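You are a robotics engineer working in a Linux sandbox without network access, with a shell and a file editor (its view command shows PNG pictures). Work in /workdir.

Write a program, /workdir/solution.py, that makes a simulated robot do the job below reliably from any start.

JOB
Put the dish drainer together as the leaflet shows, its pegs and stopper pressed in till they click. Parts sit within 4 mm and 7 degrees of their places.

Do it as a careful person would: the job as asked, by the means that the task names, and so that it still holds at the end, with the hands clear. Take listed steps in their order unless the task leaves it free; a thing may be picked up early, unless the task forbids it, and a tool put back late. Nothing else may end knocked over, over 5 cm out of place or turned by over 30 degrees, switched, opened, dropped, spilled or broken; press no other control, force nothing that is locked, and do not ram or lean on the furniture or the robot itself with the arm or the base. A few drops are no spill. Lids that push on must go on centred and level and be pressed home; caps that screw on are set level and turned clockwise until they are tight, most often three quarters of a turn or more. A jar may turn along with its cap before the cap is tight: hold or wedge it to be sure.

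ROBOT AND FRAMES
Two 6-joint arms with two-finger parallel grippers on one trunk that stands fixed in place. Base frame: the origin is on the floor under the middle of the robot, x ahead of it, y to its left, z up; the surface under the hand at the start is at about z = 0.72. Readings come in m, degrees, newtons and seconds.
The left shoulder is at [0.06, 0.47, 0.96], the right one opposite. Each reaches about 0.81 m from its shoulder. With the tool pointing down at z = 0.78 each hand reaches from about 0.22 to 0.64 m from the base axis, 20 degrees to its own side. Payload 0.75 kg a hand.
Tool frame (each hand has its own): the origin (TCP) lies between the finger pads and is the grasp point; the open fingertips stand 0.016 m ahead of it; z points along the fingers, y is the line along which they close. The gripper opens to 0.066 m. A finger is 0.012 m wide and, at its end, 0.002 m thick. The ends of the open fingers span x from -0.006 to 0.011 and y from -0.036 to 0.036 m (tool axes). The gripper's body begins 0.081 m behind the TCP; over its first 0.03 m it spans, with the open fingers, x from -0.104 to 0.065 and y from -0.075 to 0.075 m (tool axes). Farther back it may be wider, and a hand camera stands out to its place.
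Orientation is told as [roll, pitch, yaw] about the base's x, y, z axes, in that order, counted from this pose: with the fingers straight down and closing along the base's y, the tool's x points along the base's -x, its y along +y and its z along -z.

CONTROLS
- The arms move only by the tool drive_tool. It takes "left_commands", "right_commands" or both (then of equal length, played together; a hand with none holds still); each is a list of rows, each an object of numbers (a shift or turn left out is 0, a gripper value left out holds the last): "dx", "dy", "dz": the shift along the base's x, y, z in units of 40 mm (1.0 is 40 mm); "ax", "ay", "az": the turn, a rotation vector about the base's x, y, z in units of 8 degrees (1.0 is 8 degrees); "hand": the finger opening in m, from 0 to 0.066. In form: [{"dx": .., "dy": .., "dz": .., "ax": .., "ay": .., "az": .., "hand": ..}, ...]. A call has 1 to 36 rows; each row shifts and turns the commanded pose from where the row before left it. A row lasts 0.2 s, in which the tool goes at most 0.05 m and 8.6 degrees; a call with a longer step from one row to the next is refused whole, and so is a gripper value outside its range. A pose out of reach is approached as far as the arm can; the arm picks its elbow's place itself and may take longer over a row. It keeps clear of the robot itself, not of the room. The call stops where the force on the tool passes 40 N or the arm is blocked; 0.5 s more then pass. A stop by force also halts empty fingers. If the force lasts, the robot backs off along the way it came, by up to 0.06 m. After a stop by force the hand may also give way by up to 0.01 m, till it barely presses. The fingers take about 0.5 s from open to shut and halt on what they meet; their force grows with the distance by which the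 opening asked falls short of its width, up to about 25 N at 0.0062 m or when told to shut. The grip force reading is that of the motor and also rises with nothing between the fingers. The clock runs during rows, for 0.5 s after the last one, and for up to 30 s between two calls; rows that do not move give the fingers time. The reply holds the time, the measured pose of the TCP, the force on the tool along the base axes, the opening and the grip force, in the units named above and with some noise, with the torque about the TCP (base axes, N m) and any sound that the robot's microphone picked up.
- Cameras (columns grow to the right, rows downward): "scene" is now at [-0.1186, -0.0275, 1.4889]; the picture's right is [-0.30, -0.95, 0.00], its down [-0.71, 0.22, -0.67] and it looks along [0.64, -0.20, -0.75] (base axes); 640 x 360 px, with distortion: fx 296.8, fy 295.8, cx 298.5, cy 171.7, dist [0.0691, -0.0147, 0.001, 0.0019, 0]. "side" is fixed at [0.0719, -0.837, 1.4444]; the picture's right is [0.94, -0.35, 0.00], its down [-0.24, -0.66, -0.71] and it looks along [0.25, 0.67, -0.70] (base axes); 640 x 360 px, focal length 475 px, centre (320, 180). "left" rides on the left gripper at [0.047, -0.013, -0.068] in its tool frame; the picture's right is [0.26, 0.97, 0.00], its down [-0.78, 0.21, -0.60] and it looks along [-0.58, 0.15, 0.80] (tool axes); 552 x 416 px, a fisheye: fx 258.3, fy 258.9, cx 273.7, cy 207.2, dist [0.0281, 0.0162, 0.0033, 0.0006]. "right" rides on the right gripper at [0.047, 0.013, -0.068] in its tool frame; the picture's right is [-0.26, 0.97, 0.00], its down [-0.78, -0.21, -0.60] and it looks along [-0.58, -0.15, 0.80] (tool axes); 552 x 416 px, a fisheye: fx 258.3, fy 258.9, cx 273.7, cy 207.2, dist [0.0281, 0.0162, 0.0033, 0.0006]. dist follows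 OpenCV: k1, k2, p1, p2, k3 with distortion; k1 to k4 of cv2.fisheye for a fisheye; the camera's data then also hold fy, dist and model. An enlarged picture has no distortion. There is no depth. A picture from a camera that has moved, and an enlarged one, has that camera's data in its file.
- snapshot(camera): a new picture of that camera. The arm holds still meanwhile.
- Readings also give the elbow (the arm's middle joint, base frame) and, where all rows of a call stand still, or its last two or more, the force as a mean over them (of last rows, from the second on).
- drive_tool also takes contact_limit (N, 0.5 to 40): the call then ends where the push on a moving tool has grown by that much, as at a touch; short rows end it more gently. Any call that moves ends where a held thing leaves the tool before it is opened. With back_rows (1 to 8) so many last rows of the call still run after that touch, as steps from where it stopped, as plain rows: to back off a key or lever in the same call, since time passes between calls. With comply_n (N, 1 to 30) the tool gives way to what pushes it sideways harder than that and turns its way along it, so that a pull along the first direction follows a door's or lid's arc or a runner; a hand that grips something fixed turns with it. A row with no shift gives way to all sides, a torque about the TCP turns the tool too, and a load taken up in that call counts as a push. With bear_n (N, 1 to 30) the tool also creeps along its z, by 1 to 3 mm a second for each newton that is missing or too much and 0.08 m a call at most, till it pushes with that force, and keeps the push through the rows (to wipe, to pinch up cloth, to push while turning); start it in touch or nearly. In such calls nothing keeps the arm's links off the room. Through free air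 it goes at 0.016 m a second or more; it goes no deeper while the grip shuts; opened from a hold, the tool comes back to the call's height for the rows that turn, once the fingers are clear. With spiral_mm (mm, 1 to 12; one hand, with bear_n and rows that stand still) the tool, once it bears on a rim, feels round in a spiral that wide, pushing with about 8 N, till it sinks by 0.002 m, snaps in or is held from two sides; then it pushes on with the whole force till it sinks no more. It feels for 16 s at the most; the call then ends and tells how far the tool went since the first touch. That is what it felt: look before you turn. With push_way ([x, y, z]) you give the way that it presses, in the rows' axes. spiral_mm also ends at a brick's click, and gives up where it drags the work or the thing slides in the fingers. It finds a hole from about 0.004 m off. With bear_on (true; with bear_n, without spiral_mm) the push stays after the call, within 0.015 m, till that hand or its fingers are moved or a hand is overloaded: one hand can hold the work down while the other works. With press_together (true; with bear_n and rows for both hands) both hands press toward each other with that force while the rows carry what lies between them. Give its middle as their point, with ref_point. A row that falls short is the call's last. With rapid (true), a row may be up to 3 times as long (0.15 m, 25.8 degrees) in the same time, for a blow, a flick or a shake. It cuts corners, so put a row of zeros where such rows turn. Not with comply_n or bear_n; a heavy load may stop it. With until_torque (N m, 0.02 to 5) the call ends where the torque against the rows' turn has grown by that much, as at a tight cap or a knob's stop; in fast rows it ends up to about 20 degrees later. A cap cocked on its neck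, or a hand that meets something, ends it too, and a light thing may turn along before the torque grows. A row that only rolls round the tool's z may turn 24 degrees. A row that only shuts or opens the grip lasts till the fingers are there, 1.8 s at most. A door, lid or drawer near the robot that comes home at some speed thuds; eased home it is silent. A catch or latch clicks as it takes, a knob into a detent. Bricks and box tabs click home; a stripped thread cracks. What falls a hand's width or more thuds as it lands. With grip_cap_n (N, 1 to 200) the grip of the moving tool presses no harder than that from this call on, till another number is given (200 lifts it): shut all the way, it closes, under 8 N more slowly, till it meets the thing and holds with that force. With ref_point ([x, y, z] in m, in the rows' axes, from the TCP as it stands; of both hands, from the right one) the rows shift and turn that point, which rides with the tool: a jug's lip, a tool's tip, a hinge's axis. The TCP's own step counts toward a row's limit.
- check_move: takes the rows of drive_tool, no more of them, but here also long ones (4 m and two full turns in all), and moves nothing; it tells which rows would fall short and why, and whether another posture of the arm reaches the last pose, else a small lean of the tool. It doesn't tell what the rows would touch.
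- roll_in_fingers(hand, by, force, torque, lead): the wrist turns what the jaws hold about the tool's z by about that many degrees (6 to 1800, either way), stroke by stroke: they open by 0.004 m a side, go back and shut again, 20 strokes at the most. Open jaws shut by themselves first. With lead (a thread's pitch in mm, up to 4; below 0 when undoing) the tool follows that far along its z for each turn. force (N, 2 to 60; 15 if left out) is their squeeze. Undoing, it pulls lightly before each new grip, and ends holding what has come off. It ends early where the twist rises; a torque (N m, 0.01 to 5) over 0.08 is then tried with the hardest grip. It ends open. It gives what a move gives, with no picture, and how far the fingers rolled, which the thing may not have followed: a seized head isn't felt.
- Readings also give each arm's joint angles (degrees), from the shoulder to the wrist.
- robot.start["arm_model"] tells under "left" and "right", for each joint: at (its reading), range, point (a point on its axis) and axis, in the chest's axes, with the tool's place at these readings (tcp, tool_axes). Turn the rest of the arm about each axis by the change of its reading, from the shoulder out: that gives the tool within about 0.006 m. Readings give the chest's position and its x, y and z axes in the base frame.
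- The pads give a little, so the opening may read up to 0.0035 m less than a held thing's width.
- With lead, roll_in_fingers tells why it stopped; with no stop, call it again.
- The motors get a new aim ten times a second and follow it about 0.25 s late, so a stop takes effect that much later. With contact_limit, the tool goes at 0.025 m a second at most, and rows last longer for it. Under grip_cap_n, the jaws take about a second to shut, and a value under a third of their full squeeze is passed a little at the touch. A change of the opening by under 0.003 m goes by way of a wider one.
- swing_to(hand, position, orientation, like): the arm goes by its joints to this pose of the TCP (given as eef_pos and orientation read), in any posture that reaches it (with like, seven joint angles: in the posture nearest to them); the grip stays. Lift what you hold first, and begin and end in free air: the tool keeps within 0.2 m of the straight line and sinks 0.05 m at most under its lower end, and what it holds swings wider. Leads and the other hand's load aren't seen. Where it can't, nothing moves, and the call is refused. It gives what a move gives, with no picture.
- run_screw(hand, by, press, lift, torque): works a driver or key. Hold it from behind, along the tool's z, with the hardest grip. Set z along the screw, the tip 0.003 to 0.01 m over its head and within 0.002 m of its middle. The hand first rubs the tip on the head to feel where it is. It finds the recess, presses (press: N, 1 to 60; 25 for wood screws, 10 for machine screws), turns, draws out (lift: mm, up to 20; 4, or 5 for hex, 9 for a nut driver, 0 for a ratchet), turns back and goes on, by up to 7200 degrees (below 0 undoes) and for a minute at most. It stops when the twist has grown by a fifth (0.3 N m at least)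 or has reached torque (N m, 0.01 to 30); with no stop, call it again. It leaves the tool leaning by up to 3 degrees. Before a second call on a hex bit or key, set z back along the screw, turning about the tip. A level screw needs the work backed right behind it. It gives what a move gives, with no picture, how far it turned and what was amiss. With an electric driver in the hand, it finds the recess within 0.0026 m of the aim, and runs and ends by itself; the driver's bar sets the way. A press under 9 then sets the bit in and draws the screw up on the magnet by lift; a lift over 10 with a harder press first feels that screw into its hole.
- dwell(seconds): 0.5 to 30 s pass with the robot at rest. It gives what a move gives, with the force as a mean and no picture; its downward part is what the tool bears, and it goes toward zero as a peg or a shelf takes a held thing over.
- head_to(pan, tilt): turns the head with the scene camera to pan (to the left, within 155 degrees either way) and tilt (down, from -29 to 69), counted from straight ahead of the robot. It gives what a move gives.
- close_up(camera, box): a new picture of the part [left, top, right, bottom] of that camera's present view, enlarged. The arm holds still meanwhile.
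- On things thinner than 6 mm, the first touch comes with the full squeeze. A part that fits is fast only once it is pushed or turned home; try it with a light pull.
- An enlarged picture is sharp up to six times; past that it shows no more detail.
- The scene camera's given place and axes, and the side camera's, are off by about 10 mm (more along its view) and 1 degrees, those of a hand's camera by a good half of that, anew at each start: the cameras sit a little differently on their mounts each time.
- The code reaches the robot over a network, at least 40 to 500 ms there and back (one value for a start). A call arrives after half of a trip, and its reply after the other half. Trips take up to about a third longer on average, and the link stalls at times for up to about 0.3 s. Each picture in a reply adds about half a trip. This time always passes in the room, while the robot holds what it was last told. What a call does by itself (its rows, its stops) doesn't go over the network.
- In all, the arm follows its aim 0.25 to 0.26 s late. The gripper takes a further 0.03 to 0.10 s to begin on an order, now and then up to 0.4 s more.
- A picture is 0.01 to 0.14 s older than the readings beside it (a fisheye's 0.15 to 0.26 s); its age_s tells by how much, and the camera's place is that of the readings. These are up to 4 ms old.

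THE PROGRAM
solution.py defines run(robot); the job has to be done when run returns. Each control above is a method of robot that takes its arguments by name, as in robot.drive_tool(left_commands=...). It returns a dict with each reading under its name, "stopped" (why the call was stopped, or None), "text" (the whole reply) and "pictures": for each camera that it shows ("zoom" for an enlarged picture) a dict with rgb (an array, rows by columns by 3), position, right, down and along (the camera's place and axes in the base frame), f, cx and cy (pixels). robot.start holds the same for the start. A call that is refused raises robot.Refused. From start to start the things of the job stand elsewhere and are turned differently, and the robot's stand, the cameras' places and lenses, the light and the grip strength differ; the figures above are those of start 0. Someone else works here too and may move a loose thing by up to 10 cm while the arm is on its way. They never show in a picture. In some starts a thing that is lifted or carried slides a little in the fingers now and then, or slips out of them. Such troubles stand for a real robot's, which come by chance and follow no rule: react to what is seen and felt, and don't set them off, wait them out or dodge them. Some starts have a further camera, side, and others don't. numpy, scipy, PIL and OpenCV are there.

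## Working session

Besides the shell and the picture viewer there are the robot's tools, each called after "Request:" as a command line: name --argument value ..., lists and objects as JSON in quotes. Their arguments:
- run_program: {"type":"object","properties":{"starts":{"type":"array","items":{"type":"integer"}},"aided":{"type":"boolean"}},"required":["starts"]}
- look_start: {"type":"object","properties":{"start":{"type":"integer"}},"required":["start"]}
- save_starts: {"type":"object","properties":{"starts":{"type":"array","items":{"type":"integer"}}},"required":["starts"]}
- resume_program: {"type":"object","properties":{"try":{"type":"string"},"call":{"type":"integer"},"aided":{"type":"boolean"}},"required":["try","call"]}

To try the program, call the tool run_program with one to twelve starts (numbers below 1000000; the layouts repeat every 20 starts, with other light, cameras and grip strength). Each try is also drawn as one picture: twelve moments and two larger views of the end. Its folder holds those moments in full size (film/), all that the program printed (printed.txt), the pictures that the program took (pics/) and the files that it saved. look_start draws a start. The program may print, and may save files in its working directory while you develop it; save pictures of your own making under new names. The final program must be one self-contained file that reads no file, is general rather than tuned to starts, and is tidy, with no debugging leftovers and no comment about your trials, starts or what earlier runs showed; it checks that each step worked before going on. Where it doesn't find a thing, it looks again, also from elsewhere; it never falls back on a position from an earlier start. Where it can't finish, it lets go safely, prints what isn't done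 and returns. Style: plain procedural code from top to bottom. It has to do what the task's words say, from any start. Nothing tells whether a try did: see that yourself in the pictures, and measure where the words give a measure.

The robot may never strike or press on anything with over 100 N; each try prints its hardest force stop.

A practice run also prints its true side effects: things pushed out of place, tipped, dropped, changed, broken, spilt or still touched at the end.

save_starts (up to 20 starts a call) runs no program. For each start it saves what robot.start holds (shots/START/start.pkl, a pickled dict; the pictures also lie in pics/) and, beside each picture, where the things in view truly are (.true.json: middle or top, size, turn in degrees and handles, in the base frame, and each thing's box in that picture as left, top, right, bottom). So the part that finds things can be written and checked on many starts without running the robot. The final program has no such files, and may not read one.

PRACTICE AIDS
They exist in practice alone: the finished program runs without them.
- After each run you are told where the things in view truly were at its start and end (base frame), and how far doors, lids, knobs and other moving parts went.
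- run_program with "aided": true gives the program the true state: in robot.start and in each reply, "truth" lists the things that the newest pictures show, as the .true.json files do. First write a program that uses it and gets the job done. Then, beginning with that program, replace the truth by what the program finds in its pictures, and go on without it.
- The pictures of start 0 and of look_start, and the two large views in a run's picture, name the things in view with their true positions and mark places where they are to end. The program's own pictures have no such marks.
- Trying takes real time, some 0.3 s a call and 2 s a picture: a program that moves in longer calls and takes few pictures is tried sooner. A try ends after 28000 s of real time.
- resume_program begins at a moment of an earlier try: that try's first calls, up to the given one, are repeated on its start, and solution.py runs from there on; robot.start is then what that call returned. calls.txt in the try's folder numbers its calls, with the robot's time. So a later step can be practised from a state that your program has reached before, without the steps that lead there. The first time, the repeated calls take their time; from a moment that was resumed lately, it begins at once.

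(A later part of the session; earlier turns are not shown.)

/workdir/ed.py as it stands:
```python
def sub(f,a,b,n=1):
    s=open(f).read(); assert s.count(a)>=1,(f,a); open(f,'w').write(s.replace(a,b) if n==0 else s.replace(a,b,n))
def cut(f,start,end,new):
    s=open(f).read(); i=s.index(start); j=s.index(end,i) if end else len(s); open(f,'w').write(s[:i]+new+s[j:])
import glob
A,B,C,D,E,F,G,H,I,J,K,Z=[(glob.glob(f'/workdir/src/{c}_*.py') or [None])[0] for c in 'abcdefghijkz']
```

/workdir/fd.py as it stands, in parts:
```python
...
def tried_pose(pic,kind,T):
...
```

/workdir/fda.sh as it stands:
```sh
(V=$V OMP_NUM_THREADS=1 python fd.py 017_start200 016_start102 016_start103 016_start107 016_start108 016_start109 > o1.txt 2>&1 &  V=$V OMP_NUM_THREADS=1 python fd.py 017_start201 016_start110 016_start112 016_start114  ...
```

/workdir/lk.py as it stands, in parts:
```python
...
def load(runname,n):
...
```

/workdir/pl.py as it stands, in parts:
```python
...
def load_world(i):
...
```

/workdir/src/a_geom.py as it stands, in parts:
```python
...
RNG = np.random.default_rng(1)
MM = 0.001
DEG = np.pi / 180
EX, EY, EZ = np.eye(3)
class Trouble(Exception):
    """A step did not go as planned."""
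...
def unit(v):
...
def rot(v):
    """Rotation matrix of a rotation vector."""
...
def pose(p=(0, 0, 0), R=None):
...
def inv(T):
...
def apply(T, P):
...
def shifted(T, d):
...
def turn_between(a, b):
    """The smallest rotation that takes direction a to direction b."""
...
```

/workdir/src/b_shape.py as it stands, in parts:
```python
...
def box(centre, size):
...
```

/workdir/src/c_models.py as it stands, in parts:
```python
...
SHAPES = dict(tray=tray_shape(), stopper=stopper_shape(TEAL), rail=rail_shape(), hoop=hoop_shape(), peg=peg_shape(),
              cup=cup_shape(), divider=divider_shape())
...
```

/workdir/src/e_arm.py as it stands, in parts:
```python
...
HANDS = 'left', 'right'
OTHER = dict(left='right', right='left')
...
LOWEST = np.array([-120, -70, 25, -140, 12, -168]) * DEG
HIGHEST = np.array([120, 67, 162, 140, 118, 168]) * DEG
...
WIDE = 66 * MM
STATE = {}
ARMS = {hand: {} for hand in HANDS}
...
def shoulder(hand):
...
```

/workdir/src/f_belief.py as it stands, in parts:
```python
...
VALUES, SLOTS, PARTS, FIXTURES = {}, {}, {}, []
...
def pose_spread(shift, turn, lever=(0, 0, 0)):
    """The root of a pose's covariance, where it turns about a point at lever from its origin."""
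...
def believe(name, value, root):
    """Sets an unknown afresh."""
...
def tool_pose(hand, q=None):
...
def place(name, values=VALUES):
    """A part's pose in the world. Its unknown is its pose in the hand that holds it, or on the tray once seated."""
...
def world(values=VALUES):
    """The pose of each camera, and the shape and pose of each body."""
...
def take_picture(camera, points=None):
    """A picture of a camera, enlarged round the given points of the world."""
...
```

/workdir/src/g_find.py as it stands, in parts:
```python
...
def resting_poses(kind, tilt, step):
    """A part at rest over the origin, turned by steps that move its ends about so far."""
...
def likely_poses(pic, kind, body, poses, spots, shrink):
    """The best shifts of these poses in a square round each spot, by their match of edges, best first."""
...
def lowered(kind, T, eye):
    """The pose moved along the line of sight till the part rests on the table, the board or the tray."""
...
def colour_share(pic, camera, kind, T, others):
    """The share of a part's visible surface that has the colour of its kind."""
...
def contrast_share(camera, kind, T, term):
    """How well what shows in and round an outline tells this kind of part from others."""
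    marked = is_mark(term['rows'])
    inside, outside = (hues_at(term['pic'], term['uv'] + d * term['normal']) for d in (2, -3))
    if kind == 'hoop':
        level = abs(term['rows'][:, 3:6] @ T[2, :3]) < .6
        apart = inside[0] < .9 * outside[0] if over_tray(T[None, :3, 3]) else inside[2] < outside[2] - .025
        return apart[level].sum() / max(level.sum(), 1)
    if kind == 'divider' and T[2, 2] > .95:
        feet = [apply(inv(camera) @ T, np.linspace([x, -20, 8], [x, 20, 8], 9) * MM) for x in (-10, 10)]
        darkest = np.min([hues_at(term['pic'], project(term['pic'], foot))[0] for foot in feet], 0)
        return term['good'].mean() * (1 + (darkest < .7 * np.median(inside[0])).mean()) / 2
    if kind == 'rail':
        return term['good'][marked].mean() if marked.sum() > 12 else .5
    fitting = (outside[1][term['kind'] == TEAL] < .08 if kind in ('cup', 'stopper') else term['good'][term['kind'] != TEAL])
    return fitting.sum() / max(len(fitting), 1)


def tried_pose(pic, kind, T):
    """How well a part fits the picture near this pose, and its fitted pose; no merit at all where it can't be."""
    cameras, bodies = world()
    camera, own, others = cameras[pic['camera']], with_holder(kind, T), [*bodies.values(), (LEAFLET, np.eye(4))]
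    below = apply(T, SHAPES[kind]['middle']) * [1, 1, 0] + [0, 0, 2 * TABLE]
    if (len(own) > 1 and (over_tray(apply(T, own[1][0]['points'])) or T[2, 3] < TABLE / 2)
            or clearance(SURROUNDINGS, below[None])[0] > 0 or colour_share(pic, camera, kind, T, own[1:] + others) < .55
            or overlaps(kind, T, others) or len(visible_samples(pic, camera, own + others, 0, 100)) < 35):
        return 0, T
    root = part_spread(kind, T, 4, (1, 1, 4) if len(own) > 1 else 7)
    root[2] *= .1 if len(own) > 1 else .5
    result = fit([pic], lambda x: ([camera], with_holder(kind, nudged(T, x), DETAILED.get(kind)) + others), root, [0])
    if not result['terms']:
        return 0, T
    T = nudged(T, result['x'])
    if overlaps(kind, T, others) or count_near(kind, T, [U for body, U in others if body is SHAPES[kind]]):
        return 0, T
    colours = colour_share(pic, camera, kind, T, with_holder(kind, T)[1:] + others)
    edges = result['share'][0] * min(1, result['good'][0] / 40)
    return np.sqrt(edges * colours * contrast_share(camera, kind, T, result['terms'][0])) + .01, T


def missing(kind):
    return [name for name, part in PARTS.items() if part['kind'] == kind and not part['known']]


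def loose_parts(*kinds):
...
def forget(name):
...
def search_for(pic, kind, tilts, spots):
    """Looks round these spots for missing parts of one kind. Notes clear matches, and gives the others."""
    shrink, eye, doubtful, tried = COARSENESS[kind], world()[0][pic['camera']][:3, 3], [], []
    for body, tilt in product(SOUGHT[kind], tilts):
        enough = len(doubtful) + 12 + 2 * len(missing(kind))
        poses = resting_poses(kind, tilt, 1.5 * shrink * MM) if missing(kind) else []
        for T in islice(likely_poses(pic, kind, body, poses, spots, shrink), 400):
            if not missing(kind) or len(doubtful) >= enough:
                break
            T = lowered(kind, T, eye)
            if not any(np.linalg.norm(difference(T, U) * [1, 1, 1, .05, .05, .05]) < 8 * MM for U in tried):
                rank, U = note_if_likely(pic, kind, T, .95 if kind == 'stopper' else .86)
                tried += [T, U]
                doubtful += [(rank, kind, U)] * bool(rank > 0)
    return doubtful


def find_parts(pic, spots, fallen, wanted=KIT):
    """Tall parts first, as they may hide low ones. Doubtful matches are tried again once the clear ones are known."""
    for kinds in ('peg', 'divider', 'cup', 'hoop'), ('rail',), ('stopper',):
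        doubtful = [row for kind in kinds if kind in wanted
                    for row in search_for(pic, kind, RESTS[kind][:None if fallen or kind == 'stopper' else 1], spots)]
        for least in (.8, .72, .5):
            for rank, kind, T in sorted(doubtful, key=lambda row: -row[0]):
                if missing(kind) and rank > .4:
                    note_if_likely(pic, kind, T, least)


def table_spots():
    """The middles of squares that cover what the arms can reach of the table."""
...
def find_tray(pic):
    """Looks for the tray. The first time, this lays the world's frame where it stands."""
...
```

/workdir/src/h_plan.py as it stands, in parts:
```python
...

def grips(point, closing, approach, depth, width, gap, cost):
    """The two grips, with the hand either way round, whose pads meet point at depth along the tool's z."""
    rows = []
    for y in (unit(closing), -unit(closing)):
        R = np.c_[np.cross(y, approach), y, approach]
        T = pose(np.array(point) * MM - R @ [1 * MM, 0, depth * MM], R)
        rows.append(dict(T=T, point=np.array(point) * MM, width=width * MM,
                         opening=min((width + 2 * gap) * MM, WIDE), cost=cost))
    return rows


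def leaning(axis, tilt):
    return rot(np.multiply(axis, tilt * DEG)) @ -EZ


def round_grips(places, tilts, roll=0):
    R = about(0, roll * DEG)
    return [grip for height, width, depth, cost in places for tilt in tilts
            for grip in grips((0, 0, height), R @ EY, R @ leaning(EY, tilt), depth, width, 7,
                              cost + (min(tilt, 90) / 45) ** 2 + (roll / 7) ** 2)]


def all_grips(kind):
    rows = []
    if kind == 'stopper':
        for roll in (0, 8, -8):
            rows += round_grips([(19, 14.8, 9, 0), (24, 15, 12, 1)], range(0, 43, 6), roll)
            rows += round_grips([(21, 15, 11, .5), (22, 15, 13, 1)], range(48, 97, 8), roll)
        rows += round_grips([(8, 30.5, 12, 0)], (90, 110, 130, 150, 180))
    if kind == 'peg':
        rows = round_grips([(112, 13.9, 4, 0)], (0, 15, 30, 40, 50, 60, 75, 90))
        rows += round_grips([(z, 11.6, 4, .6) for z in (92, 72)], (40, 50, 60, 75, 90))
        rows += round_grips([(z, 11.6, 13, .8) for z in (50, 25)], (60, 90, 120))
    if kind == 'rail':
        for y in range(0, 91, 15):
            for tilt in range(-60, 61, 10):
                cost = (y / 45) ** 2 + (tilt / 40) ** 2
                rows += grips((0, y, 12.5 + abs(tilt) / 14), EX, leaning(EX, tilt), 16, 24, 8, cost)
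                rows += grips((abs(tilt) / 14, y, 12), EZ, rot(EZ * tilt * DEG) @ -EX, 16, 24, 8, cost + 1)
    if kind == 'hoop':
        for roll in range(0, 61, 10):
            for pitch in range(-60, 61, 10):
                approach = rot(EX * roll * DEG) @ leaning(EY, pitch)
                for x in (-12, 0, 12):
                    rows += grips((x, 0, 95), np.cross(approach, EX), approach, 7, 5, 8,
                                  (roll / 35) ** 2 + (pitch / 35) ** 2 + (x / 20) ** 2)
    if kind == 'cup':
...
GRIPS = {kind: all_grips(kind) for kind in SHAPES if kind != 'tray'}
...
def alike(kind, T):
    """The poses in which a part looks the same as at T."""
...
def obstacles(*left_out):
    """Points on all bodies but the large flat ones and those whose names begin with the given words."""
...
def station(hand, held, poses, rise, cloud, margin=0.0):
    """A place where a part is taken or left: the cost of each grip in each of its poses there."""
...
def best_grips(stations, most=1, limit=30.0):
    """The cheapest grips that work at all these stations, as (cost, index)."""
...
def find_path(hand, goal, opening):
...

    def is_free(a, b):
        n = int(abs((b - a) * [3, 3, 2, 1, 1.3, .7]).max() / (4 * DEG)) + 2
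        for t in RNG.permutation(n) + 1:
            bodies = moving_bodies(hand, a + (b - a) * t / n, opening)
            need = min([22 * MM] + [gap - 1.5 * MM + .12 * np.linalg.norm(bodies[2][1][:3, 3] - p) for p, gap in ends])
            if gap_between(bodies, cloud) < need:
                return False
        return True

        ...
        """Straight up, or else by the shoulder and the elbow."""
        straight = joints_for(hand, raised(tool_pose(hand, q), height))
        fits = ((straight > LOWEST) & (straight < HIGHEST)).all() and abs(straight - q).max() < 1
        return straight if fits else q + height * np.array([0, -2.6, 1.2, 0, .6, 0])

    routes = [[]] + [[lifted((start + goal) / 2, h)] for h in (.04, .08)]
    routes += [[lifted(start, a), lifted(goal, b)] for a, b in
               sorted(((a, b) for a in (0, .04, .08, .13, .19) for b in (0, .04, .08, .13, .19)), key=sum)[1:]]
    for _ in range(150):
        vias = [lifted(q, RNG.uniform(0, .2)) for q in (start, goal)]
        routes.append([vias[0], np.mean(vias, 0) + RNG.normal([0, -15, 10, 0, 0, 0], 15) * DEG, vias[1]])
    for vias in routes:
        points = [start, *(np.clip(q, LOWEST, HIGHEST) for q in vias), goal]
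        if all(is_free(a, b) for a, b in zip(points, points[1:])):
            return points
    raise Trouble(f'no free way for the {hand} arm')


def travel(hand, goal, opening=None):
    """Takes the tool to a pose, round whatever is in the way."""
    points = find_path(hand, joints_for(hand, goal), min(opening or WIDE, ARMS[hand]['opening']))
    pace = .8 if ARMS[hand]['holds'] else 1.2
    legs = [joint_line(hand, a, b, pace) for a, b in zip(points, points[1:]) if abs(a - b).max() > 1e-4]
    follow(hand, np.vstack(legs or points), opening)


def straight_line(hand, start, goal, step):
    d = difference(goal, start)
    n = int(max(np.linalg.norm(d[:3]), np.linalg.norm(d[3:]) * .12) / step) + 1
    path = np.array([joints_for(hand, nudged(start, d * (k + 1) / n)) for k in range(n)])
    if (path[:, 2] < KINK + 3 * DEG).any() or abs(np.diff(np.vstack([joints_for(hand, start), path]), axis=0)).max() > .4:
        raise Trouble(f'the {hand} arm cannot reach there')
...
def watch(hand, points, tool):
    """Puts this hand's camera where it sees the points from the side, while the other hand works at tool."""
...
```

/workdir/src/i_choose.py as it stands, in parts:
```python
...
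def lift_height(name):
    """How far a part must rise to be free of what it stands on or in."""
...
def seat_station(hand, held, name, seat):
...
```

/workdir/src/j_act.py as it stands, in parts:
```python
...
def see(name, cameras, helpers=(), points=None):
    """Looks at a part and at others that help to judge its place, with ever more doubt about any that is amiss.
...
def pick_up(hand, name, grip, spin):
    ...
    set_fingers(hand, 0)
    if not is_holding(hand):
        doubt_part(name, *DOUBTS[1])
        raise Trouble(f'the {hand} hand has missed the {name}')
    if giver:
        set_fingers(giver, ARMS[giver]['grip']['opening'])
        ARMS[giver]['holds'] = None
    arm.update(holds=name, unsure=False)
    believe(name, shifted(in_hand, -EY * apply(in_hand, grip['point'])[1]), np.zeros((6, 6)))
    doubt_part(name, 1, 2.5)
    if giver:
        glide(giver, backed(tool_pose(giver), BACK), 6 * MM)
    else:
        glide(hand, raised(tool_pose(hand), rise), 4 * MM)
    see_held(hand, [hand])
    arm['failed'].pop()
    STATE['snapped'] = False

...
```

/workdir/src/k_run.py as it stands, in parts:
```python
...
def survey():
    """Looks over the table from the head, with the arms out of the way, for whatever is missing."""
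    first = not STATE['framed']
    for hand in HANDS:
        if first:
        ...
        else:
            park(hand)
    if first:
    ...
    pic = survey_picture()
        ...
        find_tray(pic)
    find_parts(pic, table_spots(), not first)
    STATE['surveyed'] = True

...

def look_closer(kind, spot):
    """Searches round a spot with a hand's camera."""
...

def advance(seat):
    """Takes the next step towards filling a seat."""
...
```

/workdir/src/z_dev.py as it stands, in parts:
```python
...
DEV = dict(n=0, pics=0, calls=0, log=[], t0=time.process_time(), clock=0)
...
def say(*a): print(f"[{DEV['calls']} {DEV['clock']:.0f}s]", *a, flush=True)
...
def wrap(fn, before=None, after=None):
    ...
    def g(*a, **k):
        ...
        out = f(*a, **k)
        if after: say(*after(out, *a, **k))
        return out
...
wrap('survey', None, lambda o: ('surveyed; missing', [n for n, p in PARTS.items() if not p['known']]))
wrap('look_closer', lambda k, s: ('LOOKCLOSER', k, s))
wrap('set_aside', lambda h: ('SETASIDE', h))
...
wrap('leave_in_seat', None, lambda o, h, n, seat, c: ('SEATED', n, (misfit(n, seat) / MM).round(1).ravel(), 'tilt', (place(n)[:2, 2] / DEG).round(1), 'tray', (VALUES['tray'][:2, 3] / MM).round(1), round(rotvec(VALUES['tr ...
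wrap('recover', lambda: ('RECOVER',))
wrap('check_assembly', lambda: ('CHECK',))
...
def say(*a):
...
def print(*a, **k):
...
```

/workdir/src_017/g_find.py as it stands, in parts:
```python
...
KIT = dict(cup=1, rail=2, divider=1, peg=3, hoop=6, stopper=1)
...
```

View /workdir/pics/a.png

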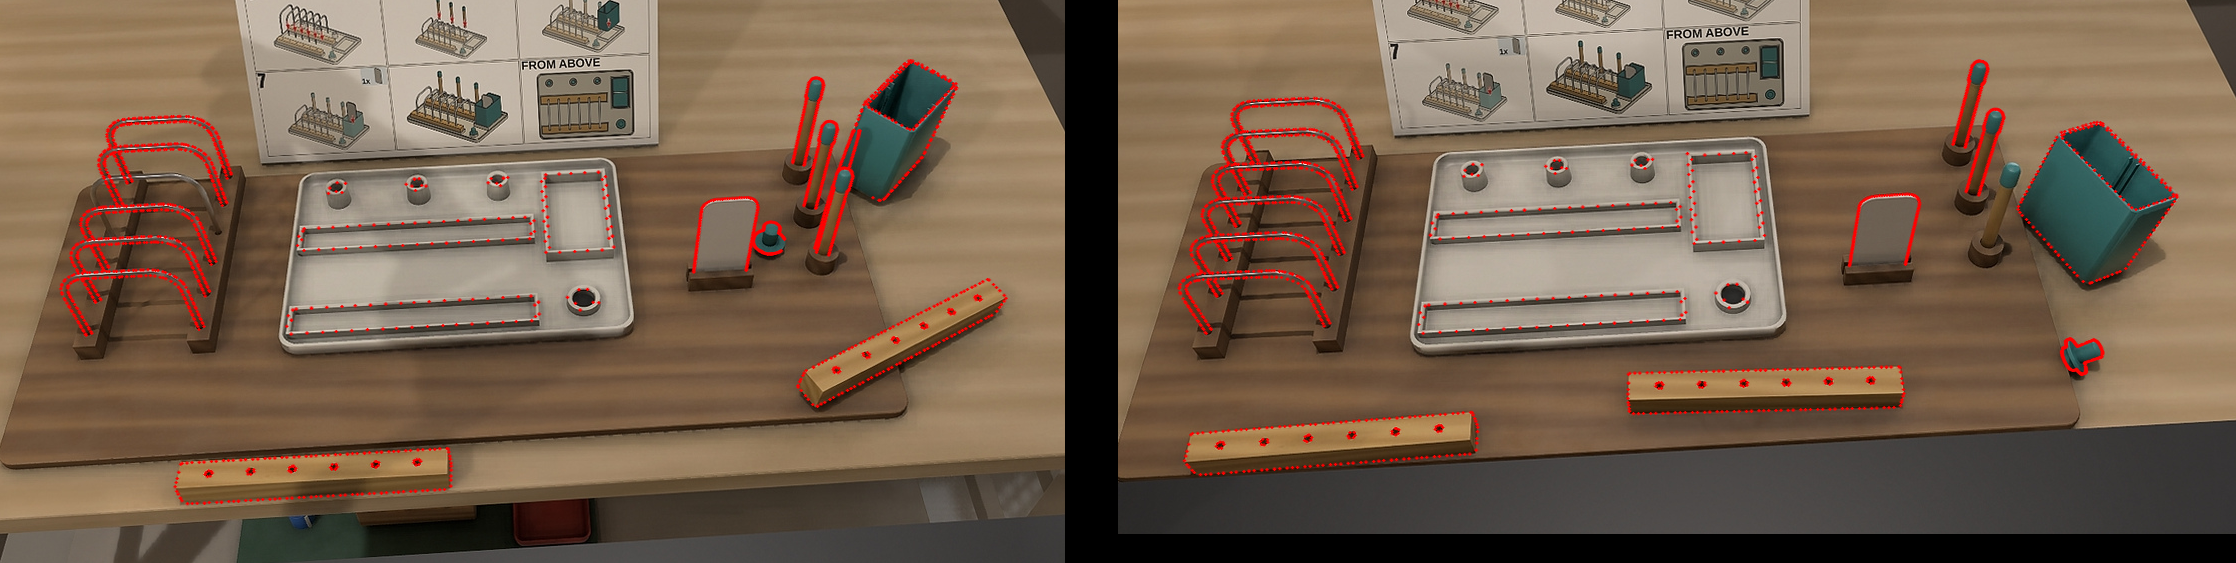

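```bash
cd /workdir && cat > t.py <<'EOF'
from fd import *
import lk
pics,_=load('016_start116','s1');pic=pics[0]
PARTS.clear();PARTS.update({n:dict(kind=n.split()[0],known=False,seat=None) for n in ['tray']+[f'{k} {i+1}' for k,n in KIT.items() for i in range(n)]})
believe('tray',np.eye(4),pose_spread(0,0));FIXTURES.clear();STATE['framed']=False
for h in HANDS: ARMS[h].update(failed=[],unsure=False,grip=None,calibrated=True,aim_known=True)
find_tray(pic);DEV['m']={}
eye=world()[0]['scene'][:3,3]
for T in islice(likely_poses(pic,'peg',SHAPES['peg'],resting_poses('peg',(0,0),.006),table_spots(),4),14):
    U=lowered('peg',T,eye);cameras,bodies=world()
    print(T[:3,3]/MM,U[:3,3]/MM,colour_share(pic,cameras['scene'],'peg',U,[]),tried_pose(pic,'peg',U)[0])
U=pose([-.035,-.345,0]);print(colour_share(pic,cameras['scene'],'peg',U,[]),tried_pose(pic,'peg',U))
EOF
python t.py
```

```text
[0 0s] L1 s:tray=339/350 odd 1.9   0.3s
[ -42.5  -342.73    0.  ] [ -42.5  -342.73   -0.  ] 0.7317073170731707 0.9548840684702777
[  80.   -342.87    0.  ] [  80.   -342.87   -0.  ] 0.9390243902439024 0.9434361112722608
[ -39.   -346.37    0.  ] [ -39.   -346.37   -0.  ] 0.7682926829268293 0.9606987945431744
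[  20.5  -342.87    0.  ] [  20.5  -342.87   -0.  ] 0.975609756097561 0.9130145591947271
[ 101.   -353.52    0.  ] [ 101.   -353.52   -0.  ] 0.21951219512195122 0
[  17.   -388.37    0.  ] [  17.   -388.37   -0.  ] 0.0 0
[ -88.14 -430.23    0.  ] [ -81.2  -435.29  -10.  ] 1.0 0
[ 220.14 -161.02    0.  ] [ 214.49 -160.39    5.  ] 0.926829268292683 0
[ 237.64 -220.52    0.  ] [ 249.19 -222.61  -10.  ] 0.0 0
[ 286.64 -227.66    0.  ] [ 298.88 -229.86  -10.  ] 0.0 0
[ 206.14 -217.02    0.  ] [ 217.24 -219.06  -10.  ] 0.0 0
[ -35.36 -220.37    0.  ] [ -35.36 -220.37   -0.  ] 0.0 0
[ 251.64 -224.16    0.  ] [ 263.39 -226.31  -10.  ] 0.0 0
[ -74.14 -461.73    0.  ] [ -67.   -467.24  -10.  ] 0.6951219512195121 0
1.0 (np.float64(0.9606987945431744), array([[ 1.  , -0.  , -0.  , -0.04],
       [-0.  ,  1.  , -0.  , -0.34],
       [ 0.  ,  0.  ,  1.  , -0.  ],
       [ 0.  ,  0.  ,  0.  ,  1.  ]]))
```

```bash
cd /workdir && python - <<'EOF'
from ed import *
sub(G,"""                tried += [T, U]
                doubtful += [(rank, kind, U)] * bool(rank > 0)
""","""                if rank > 0:
                    tried += [T, U]
                    doubtful.append((rank, kind, U))
""")
sub(G,"own[1:] + others) < .55","own[1:] + others) < .45")
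sub(G,"        return apart[level].sum() / max(level.sum(), 1)\n","""        facing = abs(unit(T[:3, 3] - camera[:3, 3]) @ T[:3, 1])
        return apart[level].sum() / max(level.sum(), 1) * min(1, facing / .3)
""")
EOF
W=1 bash fda.sh | cut -c1-170
```

```text
017_start200 None [14.  0. -7.]  stopper 1[ 1. -1.  0.] tilt 6 4+33s
     peg 93/0 divider 63/62 cup 88/0 hoop 82/62 rail 97/81 stopper 90/0
016_start102 None [13.  7.  8.]  stopper 1[ 1. -1. -0.] tilt 51 3+35s
     peg 90/0 divider 90/0 cup 90/0 hoop 81/58 rail 98/0 stopper 90/0
016_start103 None [-17.   5.  -0.]  cup 1[-4.  2.  5.] tilt 5 stopper 1[ 2. -1. -0.] tilt 3 2+40s
     peg 85/19 divider 92/0 cup 77/73 hoop 81/47 rail 95/0 stopper 91/63
016_start107 None [-4.  5.  1.]  stopper 1[ 1. -0. -1.] tilt 113 3+33s
     peg 92/0 divider 90/0 cup 85/47 hoop 79/55 rail 98/0 stopper 89/0
016_start108 None [ -8. -16.  14.]  stopper 1[ 3. -1. -3.] tilt 53 3+32s
     peg 85/39 divider 91/0 cup 99/0 hoop 81/54 rail 100/0 stopper 92/84
016_start109 None [ -7.  -3. -11.]  stopper 1[ 1. -1. -0.] tilt 2 3+29s
     peg 87/0 divider 90/0 cup 93/0 hoop 80/60 rail 94/47 stopper 93/68
017_start201 None [-11.  -3. -12.]  stopper 1[-1.  1.  2.] tilt 1 4+37s
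     peg 90/0 divider 83/59 cup 82/51 hoop 80/39 rail 100/0 stopper 89/0
016_start110 None [-7.  9.  2.]  stopper 1[ 0.  0. -2.] tilt 116 3+42s
     peg 97/0 divider 86/72 cup 88/0 hoop 80/42 rail 95/0 stopper 88/32
016_start112 None [-4.  1. -9.]  stopper 1[ 1. -0. -0.] tilt 46 1+34s
     peg 91/0 divider 89/0 cup 79/39 hoop 83/32 rail 99/0 stopper 87/53
016_start114 None [-0.  2. -0.]  stopper 1[ 1. -0. -1.] tilt 0 3+39s
     peg 88/0 divider 80/67 cup 93/84 hoop 81/62 rail 98/0 stopper 89/0
016_start116 None [-21.  10.  21.]  stopper 1[ 1. -0. -2.] tilt 51 1+33s
     peg 91/0 divider 91/0 cup 89/0 hoop 84/59 rail 98/0 stopper 92/64
016_start119 None [-5.  6. 10.]  stopper 1[ 2. -0.  0.] tilt 2 2+27s
     peg 73/35 divider 89/0 cup 87/0 hoop 83/51 rail 100/0 stopper 90/68
```

```bash
cd /workdir && python - <<'EOF'
from ed import *
cut(K,'def look_closer(','def advance(','''def look_closer(spot):
    """Searches round a spot with a hand's camera."""
    for hand in sorted(HANDS, key=lambda h: np.linalg.norm(apply(VALUES['robot'], shoulder(h)) - spot)):
        if watch(hand, box(spot + EZ * .02, (.04, .04, .03)), tool_pose(OTHER[hand])):
            return find_parts(take_picture(hand, box(spot + EZ * .04, (.16, .16, .1))), [spot], True)


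def take_stock(kind):
    """Makes sure of where the loose parts are. The hands go looking for any that the head does not see."""
    for name in loose_parts('stopper', 'rail', 'cup'):
        if not see(name, ['scene']):
            forget(name)
    if not STATE['surveyed'] or not loose_parts(kind):
        survey()
        last_seen = [place(name)[:3, 3] for name in missing(*KIT) if name in VALUES] or [np.zeros(3)]
        for spot in sorted(table_spots(), key=lambda spot: np.linalg.norm(spot - last_seen, axis=1).min())[:30]:
            if missing(*KIT):
                look_closer(spot)
        STATE['surveyed'] = True


''')
sub(K,"""    find_parts(pic, table_spots(), not first)
    STATE['surveyed'] = True""","""    find_parts(pic, table_spots(), not first)
    STATE['surveyed'] = not missing(*KIT)""")
sub(G,"def find_parts(pic, spots, fallen, wanted=KIT):","def find_parts(pic, spots, fallen):")
sub(G,"for kind in kinds if kind in wanted\n","for kind in kinds\n")
sub(G,"""def missing(kind):
    return [name for name, part in PARTS.items() if part['kind'] == kind and not part['known']]""","""def missing(*kinds):
    return [name for name, part in PARTS.items() if part['kind'] in kinds and not part['known']]""")
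sub(Z,"lambda k, s: ('LOOKCLOSER', k, s)","lambda s: ('LOOKCLOSER', s)")
EOF
(OMP_NUM_THREADS=1 python dry.py 0 1 2 3 8 9 > o1.txt 2>&1 & OMP_NUM_THREADS=1 python dry.py 12 7 10 14 16 19 > o2.txt 2>&1; wait); cat o1.txt o2.txt
```

```text
0 True 220 calls 295 pics 767 s; cpu 34 {} 
1 True 222 calls 302 pics 754 s; cpu 37 {'HANDOVER': 1} 
2 True 237 calls 315 pics 834 s; cpu 66 {'HANDOVER': 1, 'PUTDOWN': 1} 
3 True 241 calls 320 pics 856 s; cpu 89 {'HANDOVER': 2, 'PUTDOWN': 1} 
8 False 245 calls 312 pics 873 s; cpu 112 {'HANDOVER': 2, 'PUTDOWN': 3} [186 650s] Trouble: no free way for the right arm; [186 650s] Trouble: no free way for the right arm; [186 650s] Trouble: no free way for the right arm; [186 650s] Trouble: no free way for the right arm; [186 650s] Trouble: no free way for the right arm; [186 650s] Trouble: no free way for the right arm; [186 650s] Trouble: no free way for the right arm; [186 650s] Trouble: no free way for the right arm; [186 650s] Trouble: no free way for the right arm; [186 650s] Trouble: no free way for the right arm; [186 650s] Trouble: no free way for the right arm; [186 650s] Trouble: no free way for the
9 False 220 calls 296 pics 760 s; cpu 90 {'HANDOVER': 2, 'PUTDOWN': 1} [154 518s] Trouble: no free way for the left arm; [163 553s] Trouble: no free way for the right arm; [163 553s] Trouble: no free way for the right arm; [163 553s] Trouble: no free way for the right arm; [163 553s] Trouble: no free way for the right arm; [163 553s] Trouble: no free way for the right arm; [163 553s] Trouble: no free way for the right arm; [163 553s] Trouble: no free way for the right arm; [163 553s] Trouble: no free way for the right arm; [163 553s] Trouble: no free way for the right arm; [163 553s] GAVE UP ('peg', 2); 
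12 True 241 calls 323 pics 852 s; cpu 46 {'HANDOVER': 2, 'PUTDOWN': 1, 'DRAW': 1} 
7 True 232 calls 321 pics 797 s; cpu 80 {'PUTDOWN': 2} 
10 True 238 calls 322 pics 831 s; cpu 117 {'HANDOVER': 2, 'PUTDOWN': 1} 
14 True 228 calls 305 pics 811 s; cpu 48 {'HANDOVER': 1, 'DRAW': 1} 
16 False 223 calls 295 pics 773 s; cpu 94 {'HANDOVER': 1, 'PUTDOWN': 1} [149 501s] Trouble: no free way for the right arm; [164 560s] Trouble: no free way for the right arm; [164 560s] Trouble: no free way for the right arm; [164 560s] Trouble: no free way for the right arm; [164 560s] Trouble: no free way for the right arm; [164 560s] Trouble: no free way for the right arm; [164 560s] Trouble: no free way for the right arm; [164 560s] Trouble: no free way for the right arm; [164 560s] Trouble: no free way for the right arm; [164 560s] Trouble: no free way for the right arm; [164 560s] GAVE UP ('peg', 2); 
19 False 129 calls 159 pics 459 s; cpu 63 {'HANDOVER': 1} [26 93s] Trouble: no hand can take a rail; [30 112s] Trouble: no hand can take a rail; [32 117s] Trouble: no hand can take a rail; [35 125s] Trouble: no hand can take a rail; [37 129s] GAVE UP ('rail', 1); [53 186s] Trouble: no free way for the right arm; 
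```

```bash
cd /workdir && for i in 8 9 16 19; do echo == $i; grep -v -E "held|peck|PECK|push|fingers" /tmp/dry$i.txt | grep -B7 -m2 Trouble | cut -c1-200; done; grep -h -E "PICK.*(peg|cup|div|stopper)|HANDOVER|PUTDOWN|INSERT.*(peg|cup|div)" /tmp/dry3.txt /tmp/dry7.txt | cut -c1-200
```

```text
== 8
[173 604s] SEATED peg 1 [0. 0. 0.] tilt [0. 0.] tray [0. 0.] 0.0
[173 604s] ===== ('peg', 2)
[173 604s] PICK right peg 2 cost 7.9 [  0.   0. 112.] z [-0.25 -0.06 -0.97] at [  25.07 -344.51   -0.01] axis [-0. -0.  1.]
[178 623s] ===== ('peg', 2)
[178 623s] HANDOVER right 7.7 [ 0.  0. 50.]
[186 650s] ===== ('peg', 2)
[186 650s] INSERT left peg 2 z [ 0.22 -0.84 -0.5 ] q [-15.  52.  86. -90.  48. -50.]
[186 650s] PRINT Trouble: no free way for the right arm
[186 650s] RECOVER
[186 650s] PRINT Trouble: no free way for the right arm
== 9
[137 457s] INSERT right peg 3 z [ 0.38  0.66 -0.64] q [ 42.  59.  45.  26.  30. -34.]
[145 488s] drive_tool HEARD snap STOPPED None
[148 494s] SEATED peg 3 [0. 0. 0.] tilt [0. 0.] tray [0. 0.] 0.0
[148 494s] ===== ('peg', 2)
[148 494s] PICK right peg 2 cost 8.4 [  0.   0. 112.] z [-0.13 -0.48 -0.87] at [  24.36 -344.32    0.04] axis [ 0.   -0.01  1.  ]
[153 511s] ===== ('peg', 2)
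[153 511s] HANDOVER right 7.8 [ 0.  0. 50.]
[154 518s] PRINT Trouble: no free way for the left arm
[154 518s] RECOVER
[155 523s] ===== ('peg', 2)
[155 523s] HANDOVER right 7.8 [ 0.  0. 50.]
[163 553s] ===== ('peg', 2)
[163 553s] INSERT left peg 2 z [ 0.22 -0.84 -0.5 ] q [-19.  51.  81. -85.  47. -59.]
[163 553s] PRINT Trouble: no free way for the right arm
== 16
[138 464s] ===== ('peg', 1)
[138 464s] INSERT right peg 3 z [ 0.38  0.66 -0.64] q [ 48.  66.  39.  20.  28. -26.]
[146 495s] drive_tool HEARD snap STOPPED None
[147 496s] drive_tool HEARD snap STOPPED None
[149 501s] SEATED peg 3 [0. 0. 0.] tilt [0. 0.] tray [0. 0.] 0.0
[149 501s] ===== ('peg', 2)
[149 501s] PICK right peg 1 cost 7.9 [ 0.  0. 50.] z [ 0.75 -0.43 -0.51] at [ -36.93 -343.77    0.08] axis [ 0.01 -0.01  1.  ]
[149 501s] PRINT Trouble: no free way for the right arm
[149 501s] RECOVER
[151 514s] ===== ('peg', 2)
[151 514s] PICK right peg 1 cost 7.8 [  0.   0. 112.] z [-0.23 -0.12 -0.97] at [ -36.93 -343.77    0.08] axis [ 0.01 -0.01  1.  ]
[156 530s] ===== ('peg', 2)
[156 530s] HANDOVER right 7.8 [ 0.  0. 50.]
[164 560s] ===== ('peg', 2)
[164 560s] INSERT left peg 1 z [ 0.22 -0.84 -0.5 ] q [-15.  49.  95. -94.  49. -42.]
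[164 560s] PRINT Trouble: no free way for the right arm
== 19
[13 51s] SEATED stopper 1 [0. 0. 0.] tilt [0. 0.] tray [0. 0.] 0.0
[13 51s] ===== ('rail', 0)
[13 51s] PICK right rail 2 cost 1.6 [ 0.   15.   14.64] z [-0.2   0.47 -0.86] at [-179.77 -195.7     1.52] axis [0.06 0.01 1.  ]
[18 67s] ===== ('rail', 0)
[18 67s] INSERT right rail 2 z [ 0.    0.5  -0.87] q [ 56.  56.  63.  27.  38. -52.]
[26 93s] SEATED rail 2 [-0.  0. -0. -0. -0. -0.] tilt [0. 0.] tray [0. 0.] 0.0
[26 93s] ===== ('rail', 1)
[26 93s] PRINT Trouble: no hand can take a rail
[26 93s] RECOVER
[30 112s] ===== ('rail', 1)
[30 112s] PRINT Trouble: no hand can take a rail
[0 0s] PICK right stopper 1 cost 5.7 [ 0.  0. 24.] z [-0.2  -0.09 -0.98] at [  -9.69 -299.32   -0.48] axis [ 0.06 -0.02  1.  ]
[35 133s] PUTDOWN right [-156.2  -147.75    1.  ] [0. 0. 1.]
[144 506s] PICK right peg 2 cost 9.0 [ 0.  0. 50.] z [ 0.43  0.75 -0.5 ] at [  24.48 -344.41    0.  ] axis [-0. -0.  1.]
[149 524s] HANDOVER right 5.5 [  0.   0. 112.]
[158 561s] INSERT left peg 2 z [ 0.43 -0.25 -0.87] q [-33.  55.  47.   2.  48.  -4.]
[169 599s] PICK right peg 3 cost 8.1 [ 0.  0. 50.] z [ 0.22  0.84 -0.5 ] at [ -36.06 -344.19    0.04] axis [ 0.   -0.01  1.  ]
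[174 619s] HANDOVER right 5.5 [  0.   0. 112.]
[181 646s] INSERT left peg 3 z [ 0.43 -0.25 -0.87] q [-26.  45.  66.  -3.  39.   6.]
[191 680s] PICK right peg 1 cost 5.5 [  0.   0. 112.] z [ 0.84 -0.22 -0.5 ] at [  85.08 -345.11   -0.02] axis [-0. -0.  1.]
[197 707s] INSERT right peg 1 z [ 0.75  0.43 -0.5 ] q [  45.   65.   41.  -41.   19. -133.]
[207 739s] PICK right cup 1 cost 1.6 [15.  0. 76.] z [ 0.48 -0.36 -0.8 ] at [  93.05 -434.75    0.21] axis [-0.   -0.09  1.  ]
[213 760s] INSERT right cup 1 z [ 0.64  0.   -0.77] q [ 48.  56.  53. -40.  49.  69.]
[222 788s] PICK right divider 1 cost 3.3 [  0.   12.  100.5] z [-0.02  0.77 -0.64] at [ -50.91 -244.5    -0.02] axis [0. 0. 1.]
[227 806s] INSERT right divider 1 z [ 0.    0.77 -0.64] q [25. 62. 42. 52. 62. 95.]
[0 0s] PICK right stopper 1 cost 50.7 [0. 0. 8.] z [-0.01 -0.24 -0.97] at [-226.43 -360.86    6.42] axis [-0.91  0.17 -0.39]
[5 16s] PUTDOWN right [  49.41 -208.57   18.63] [-0.8   0.46 -0.39]
[9 33s] PICK right stopper 1 cost 12.7 [0. 0. 8.] z [ 0.2  -0.41 -0.89] at [  49.32 -208.59   16.57] axis [-0.8   0.46 -0.39]
[14 51s] PUTDOWN right [ -50.31 -457.86   -2.62] [0.11 0.72 0.68]
[19 71s] PICK right stopper 1 cost 2.1 [ 0.  0. 21.] z [-0.37  0.01 -0.93] at [ -50.31 -457.85   -4.64] axis [0.11 0.72 0.68]
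[153 530s] PICK right peg 1 cost 0.5 [  0.   0. 112.] z [ 0.43 -0.25 -0.87] at [  83.85 -344.37   -0.01] axis [-0. -0.  1.]
[158 548s] INSERT right peg 1 z [ 0.35  0.35 -0.87] q [39. 51. 55.  4. 45. -8.]
[168 583s] PICK right peg 2 cost 1.9 [  0.   0. 112.] z [ 0.45  0.46 -0.76] at [  22.99 -343.53    0.03] axis [-0. -0.  1.]
[173 600s] INSERT right peg 2 z [ 0.45  0.45 -0.77] q [45. 60. 41. -0. 39.  0.]
[183 632s] PICK right peg 3 cost 0.1 [  0.   0. 112.] z [ 0.26  0.01 -0.97] at [ -36.26 -343.91    0.05] axis [ 0.   -0.01  1.  ]
[188 649s] INSERT right peg 3 z [ 0.22  0.13 -0.97] q [35. 50. 53. -1. 62.  5.]
[197 677s] PICK right cup 1 cost 0.1 [ 0.  0. 76.] z [ 0.01 -0.   -1.  ] at [-106.03 -372.7     1.06] axis [-0.01  0.    1.  ]
[202 692s] INSERT right cup 1 z [ 0.  0. -1.] q [30. 45. 65. -0. 70. 30.]
[212 726s] PICK right divider 1 cost 0.1 [ 0.  0. 98.] z [-0.  0. -1.] at [ -50.65 -244.47    0.01] axis [ 0. -0.  1.]
[217 742s] INSERT right divider 1 z [ 0.  0. -1.] q [ 30.  43.  64.  -0.  73. -60.]
```

```bash
cd /workdir && cat > t.py <<'EOF'
from pl import *
load_world(19)
print(VALUES['robot'][:3,3])
for n in loose_parts('rail'):
    T=place(n);print(n,apply(inv(VALUES['robot']),apply(T,[[0,-.11,0],[0,.11,0]])),T[:3,2],lift_height(n))
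    for h in HANDS:
        s=station(h,GRIPS['rail'],alike('rail',T),lift_height(n),obstacles(*HANDS,n))
        ok=np.isfinite(s['cost']);print(h,ok.sum(),[(round(c,1),GRIPS['rail'][g]['point']/MM) for c,g in best_grips([s],3)])
        for seat in (('rail',0),('rail',1)):
            st=seat_station(h,GRIPS['rail'],n,seat);print('   seat',seat,np.isfinite(st['cost']).sum(),[(round(c,1),GRIPS['rail'][g]['point']/MM) for c,g in best_grips([st],2)],[(round(c,1)) for c,g in best_grips([s,st],2)])
EOF
python t.py; python fd.py 016_start119 >/dev/null
```

```text
[-0.43 -0.07 -0.73]
rail 1 [[0.24 0.22 0.73]
 [0.24 0.44 0.73]] [-0.02  0.    1.  ] 0.025
left 259 []
   seat ('rail', 0) 241 [(np.float64(0.4), array([ 0. ,  0. , 12.5])), (np.float64(0.4), array([ 0. ,  0. , 12.5]))] []
   seat ('rail', 1) 198 [(np.float64(0.4), array([ 0. ,  0. , 12.5])), (np.float64(0.4), array([ 0. ,  0. , 12.5]))] []
right 0 []
   seat ('rail', 0) 92 [(np.float64(1.3), array([ 0.  , 15.  , 14.64])), (np.float64(1.5), array([ 0.  , 15.  , 14.64]))] []
   seat ('rail', 1) 39 [(np.float64(3.5), array([ 0.  , 45.  , 15.36])), (np.float64(3.5), array([ 0.  , 45.  , 15.36]))] []
rail 2 [[ 0.29 -0.23  0.73]
 [ 0.22 -0.02  0.73]] [0.06 0.01 1.  ] 0.025
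left 38 [(np.float64(2.6), array([ 0. , 60. , 12.5])), (np.float64(3.3), array([ 0. , 45. , 12.5])), (np.float64(3.6), array([ 0. , 75. , 12.5]))]
   seat ('rail', 0) 241 [(np.float64(0.4), array([ 0. ,  0. , 12.5])), (np.float64(0.4), array([ 0. ,  0. , 12.5]))] [np.float64(3.0), np.float64(3.6)]
   seat ('rail', 1) 198 [(np.float64(0.4), array([ 0. ,  0. , 12.5])), (np.float64(0.4), array([ 0. ,  0. , 12.5]))] [np.float64(3.0), np.float64(3.7)]
right 276 [(np.float64(0.1), array([ 0.  ,  0.  , 13.21])), (np.float64(0.1), array([ 0.  ,  0.  , 13.21])), (np.float64(0.2), array([ 0. ,  0. , 12.5]))]
   seat ('rail', 0) 92 [(np.float64(1.3), array([ 0.  , 15.  , 14.64])), (np.float64(1.5), array([ 0.  , 15.  , 14.64]))] [np.float64(1.5), np.float64(1.5)]
   seat ('rail', 1) 39 [(np.float64(3.5), array([ 0.  , 45.  , 15.36])), (np.float64(3.5), array([ 0.  , 45.  , 15.36]))] [np.float64(4.0), np.float64(4.2)]
```

View /workdir/pics/a.png

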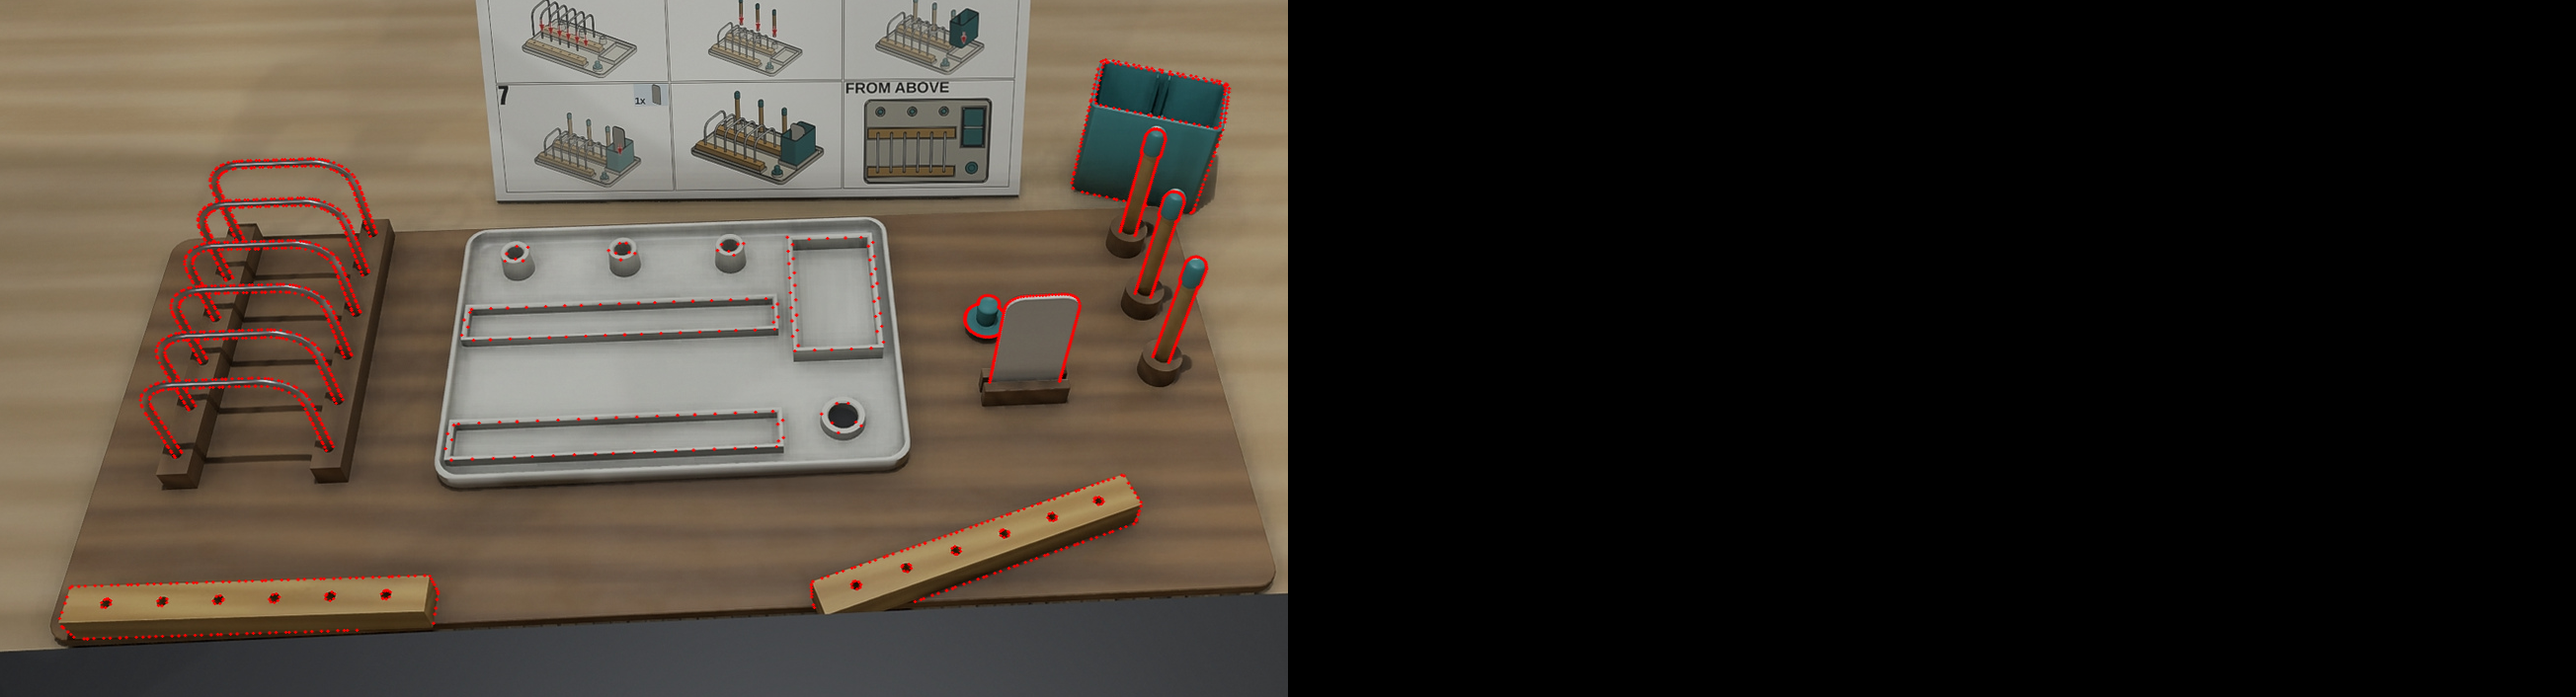

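```bash
cd /workdir && python - <<'EOF'
from ed import *
cut(H,'def grips(','def leaning(','''def grips(point, across, approach, depth, width, gap, cost, skew=(0, 0, 0)):
    """The two grips, with the hand either way round, whose pads meet point at depth along the tool's z.

    Where room is short the hand comes askew by some degrees; the pads then turn the part square."""
    rows = []
    for y in (unit(across), -unit(across)):
        R = rot(np.multiply(skew, DEG)) @ np.c_[np.cross(y, approach), y, approach]
        T = pose(np.array(point) * MM - R @ [1 * MM, 0, depth * MM], R)
        rows.append(dict(T=T, point=np.array(point) * MM, across=y, width=width * MM,
                         opening=min((width + 2 * gap) * MM, WIDE), cost=cost + np.square(skew).sum() / 50))
    return rows


''')
cut(H,'def round_grips(','def all_grips(','''def round_grips(places, tilts, roll=0):
    return [grip for height, width, depth, cost in places for tilt in tilts
            for grip in grips((0, 0, height), EY, leaning(EY, tilt), depth, width, 7,
                              cost + (min(tilt, 90) / 45) ** 2, EX * roll)]


''')
sub(H,"""                rows += grips((0, y, 12.5 + abs(tilt) / 14), EX, leaning(EX, tilt), 16, 24, 8, cost)
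""","""                for roll in (0, 10, -10):
                    rows += grips((0, y, 12.5 + abs(tilt) / 14), EX, leaning(EX, tilt), 16, 24, 8, cost, EY * roll)
""")
sub(J,"""    believe(name, shifted(in_hand, -EY * apply(in_hand, grip['point'])[1]), np.zeros((6, 6)))
""","""    pads, square = apply(in_hand, grip['point']), turn_between(in_hand[:3, :3] @ grip['across'], EY)
    believe(name, pose(pads * [1, 0, 1], square) @ pose(-pads) @ in_hand, np.zeros((6, 6)))
""")
sub(H,"""    def is_free(a, b):
        n =""","""    def is_free(a, b, room=1.0):
        n =""")
sub(H,"""            need = min([22 * MM] + [gap - 1.5 * MM + .12 * np.linalg.norm(bodies[2][1][:3, 3] - p) for p, gap in ends])
""","""            leeway = [gap - 1.5 * MM + .12 * room ** 2 * np.linalg.norm(bodies[2][1][:3, 3] - p) for p, gap in ends]
            need = min(22 * MM * room, *leeway)
""")
cut(H,"    for _ in range(150):\n        vias","def travel(","""    for vias in routes:
        points = [start, *(np.clip(q, LOWEST, HIGHEST) for q in vias), goal]
        if all(is_free(a, b) for a, b in zip(points, points[1:])):
            return points

    # Else ways grow at random from both ends, mostly upward, till two of them can be joined.
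    ways = [[start]], [[goal]]
    for k in range(1200):
        own, room = ways[k % 2], max(.55, 1 - k / 600)
        way = own[int(len(own) * RNG.uniform() ** 2)]
        q = np.clip(way[-1] + RNG.normal([0, -10, 6, 0, 0, 0], 15) * RNG.uniform(.2, 1.5) * DEG, LOWEST, HIGHEST)
        if is_free(way[-1], q, room):
            own.append(way + [q])
            other = min(ways[1 - k % 2], key=lambda w: abs(w[-1] - q).max() + RNG.uniform(0, .5))
            if is_free(q, other[-1], room):
                return (own[-1] + other[::-1])[::-1 if k % 2 else 1]
    raise Trouble(f'no free way for the {hand} arm')


""")
sub(Z,"wrap('recover'","wrap('find_path', None, lambda o, *a: ('path', len(o)) if len(o) > 4 else ())\nwrap('recover'")
sub(Z,"        if after: say(*after(out, *a, **k))","        if after and after(out, *a, **k): say(*after(out, *a, **k))")
EOF
(OMP_NUM_THREADS=1 python dry.py 8 9  > o1.txt 2>&1 & OMP_NUM_THREADS=1 python dry.py 16 19 > o2.txt 2>&1; wait); cat o1.txt o2.txt; grep -h " path " /tmp/dry{8,9,16,19}.txt
```

```text
8 True 252 calls 320 pics 903 s; cpu 64 {'HANDOVER': 2, 'PUTDOWN': 1} 
9 True 220 calls 302 pics 742 s; cpu 39 {'HANDOVER': 1} 
16 True 222 calls 302 pics 763 s; cpu 41 {'HANDOVER': 1} 
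19 True 227 calls 302 pics 782 s; cpu 47 {'HANDOVER': 1} 
[179 630s] path 6
[148 494s] path 5
[156 526s] path 5
```

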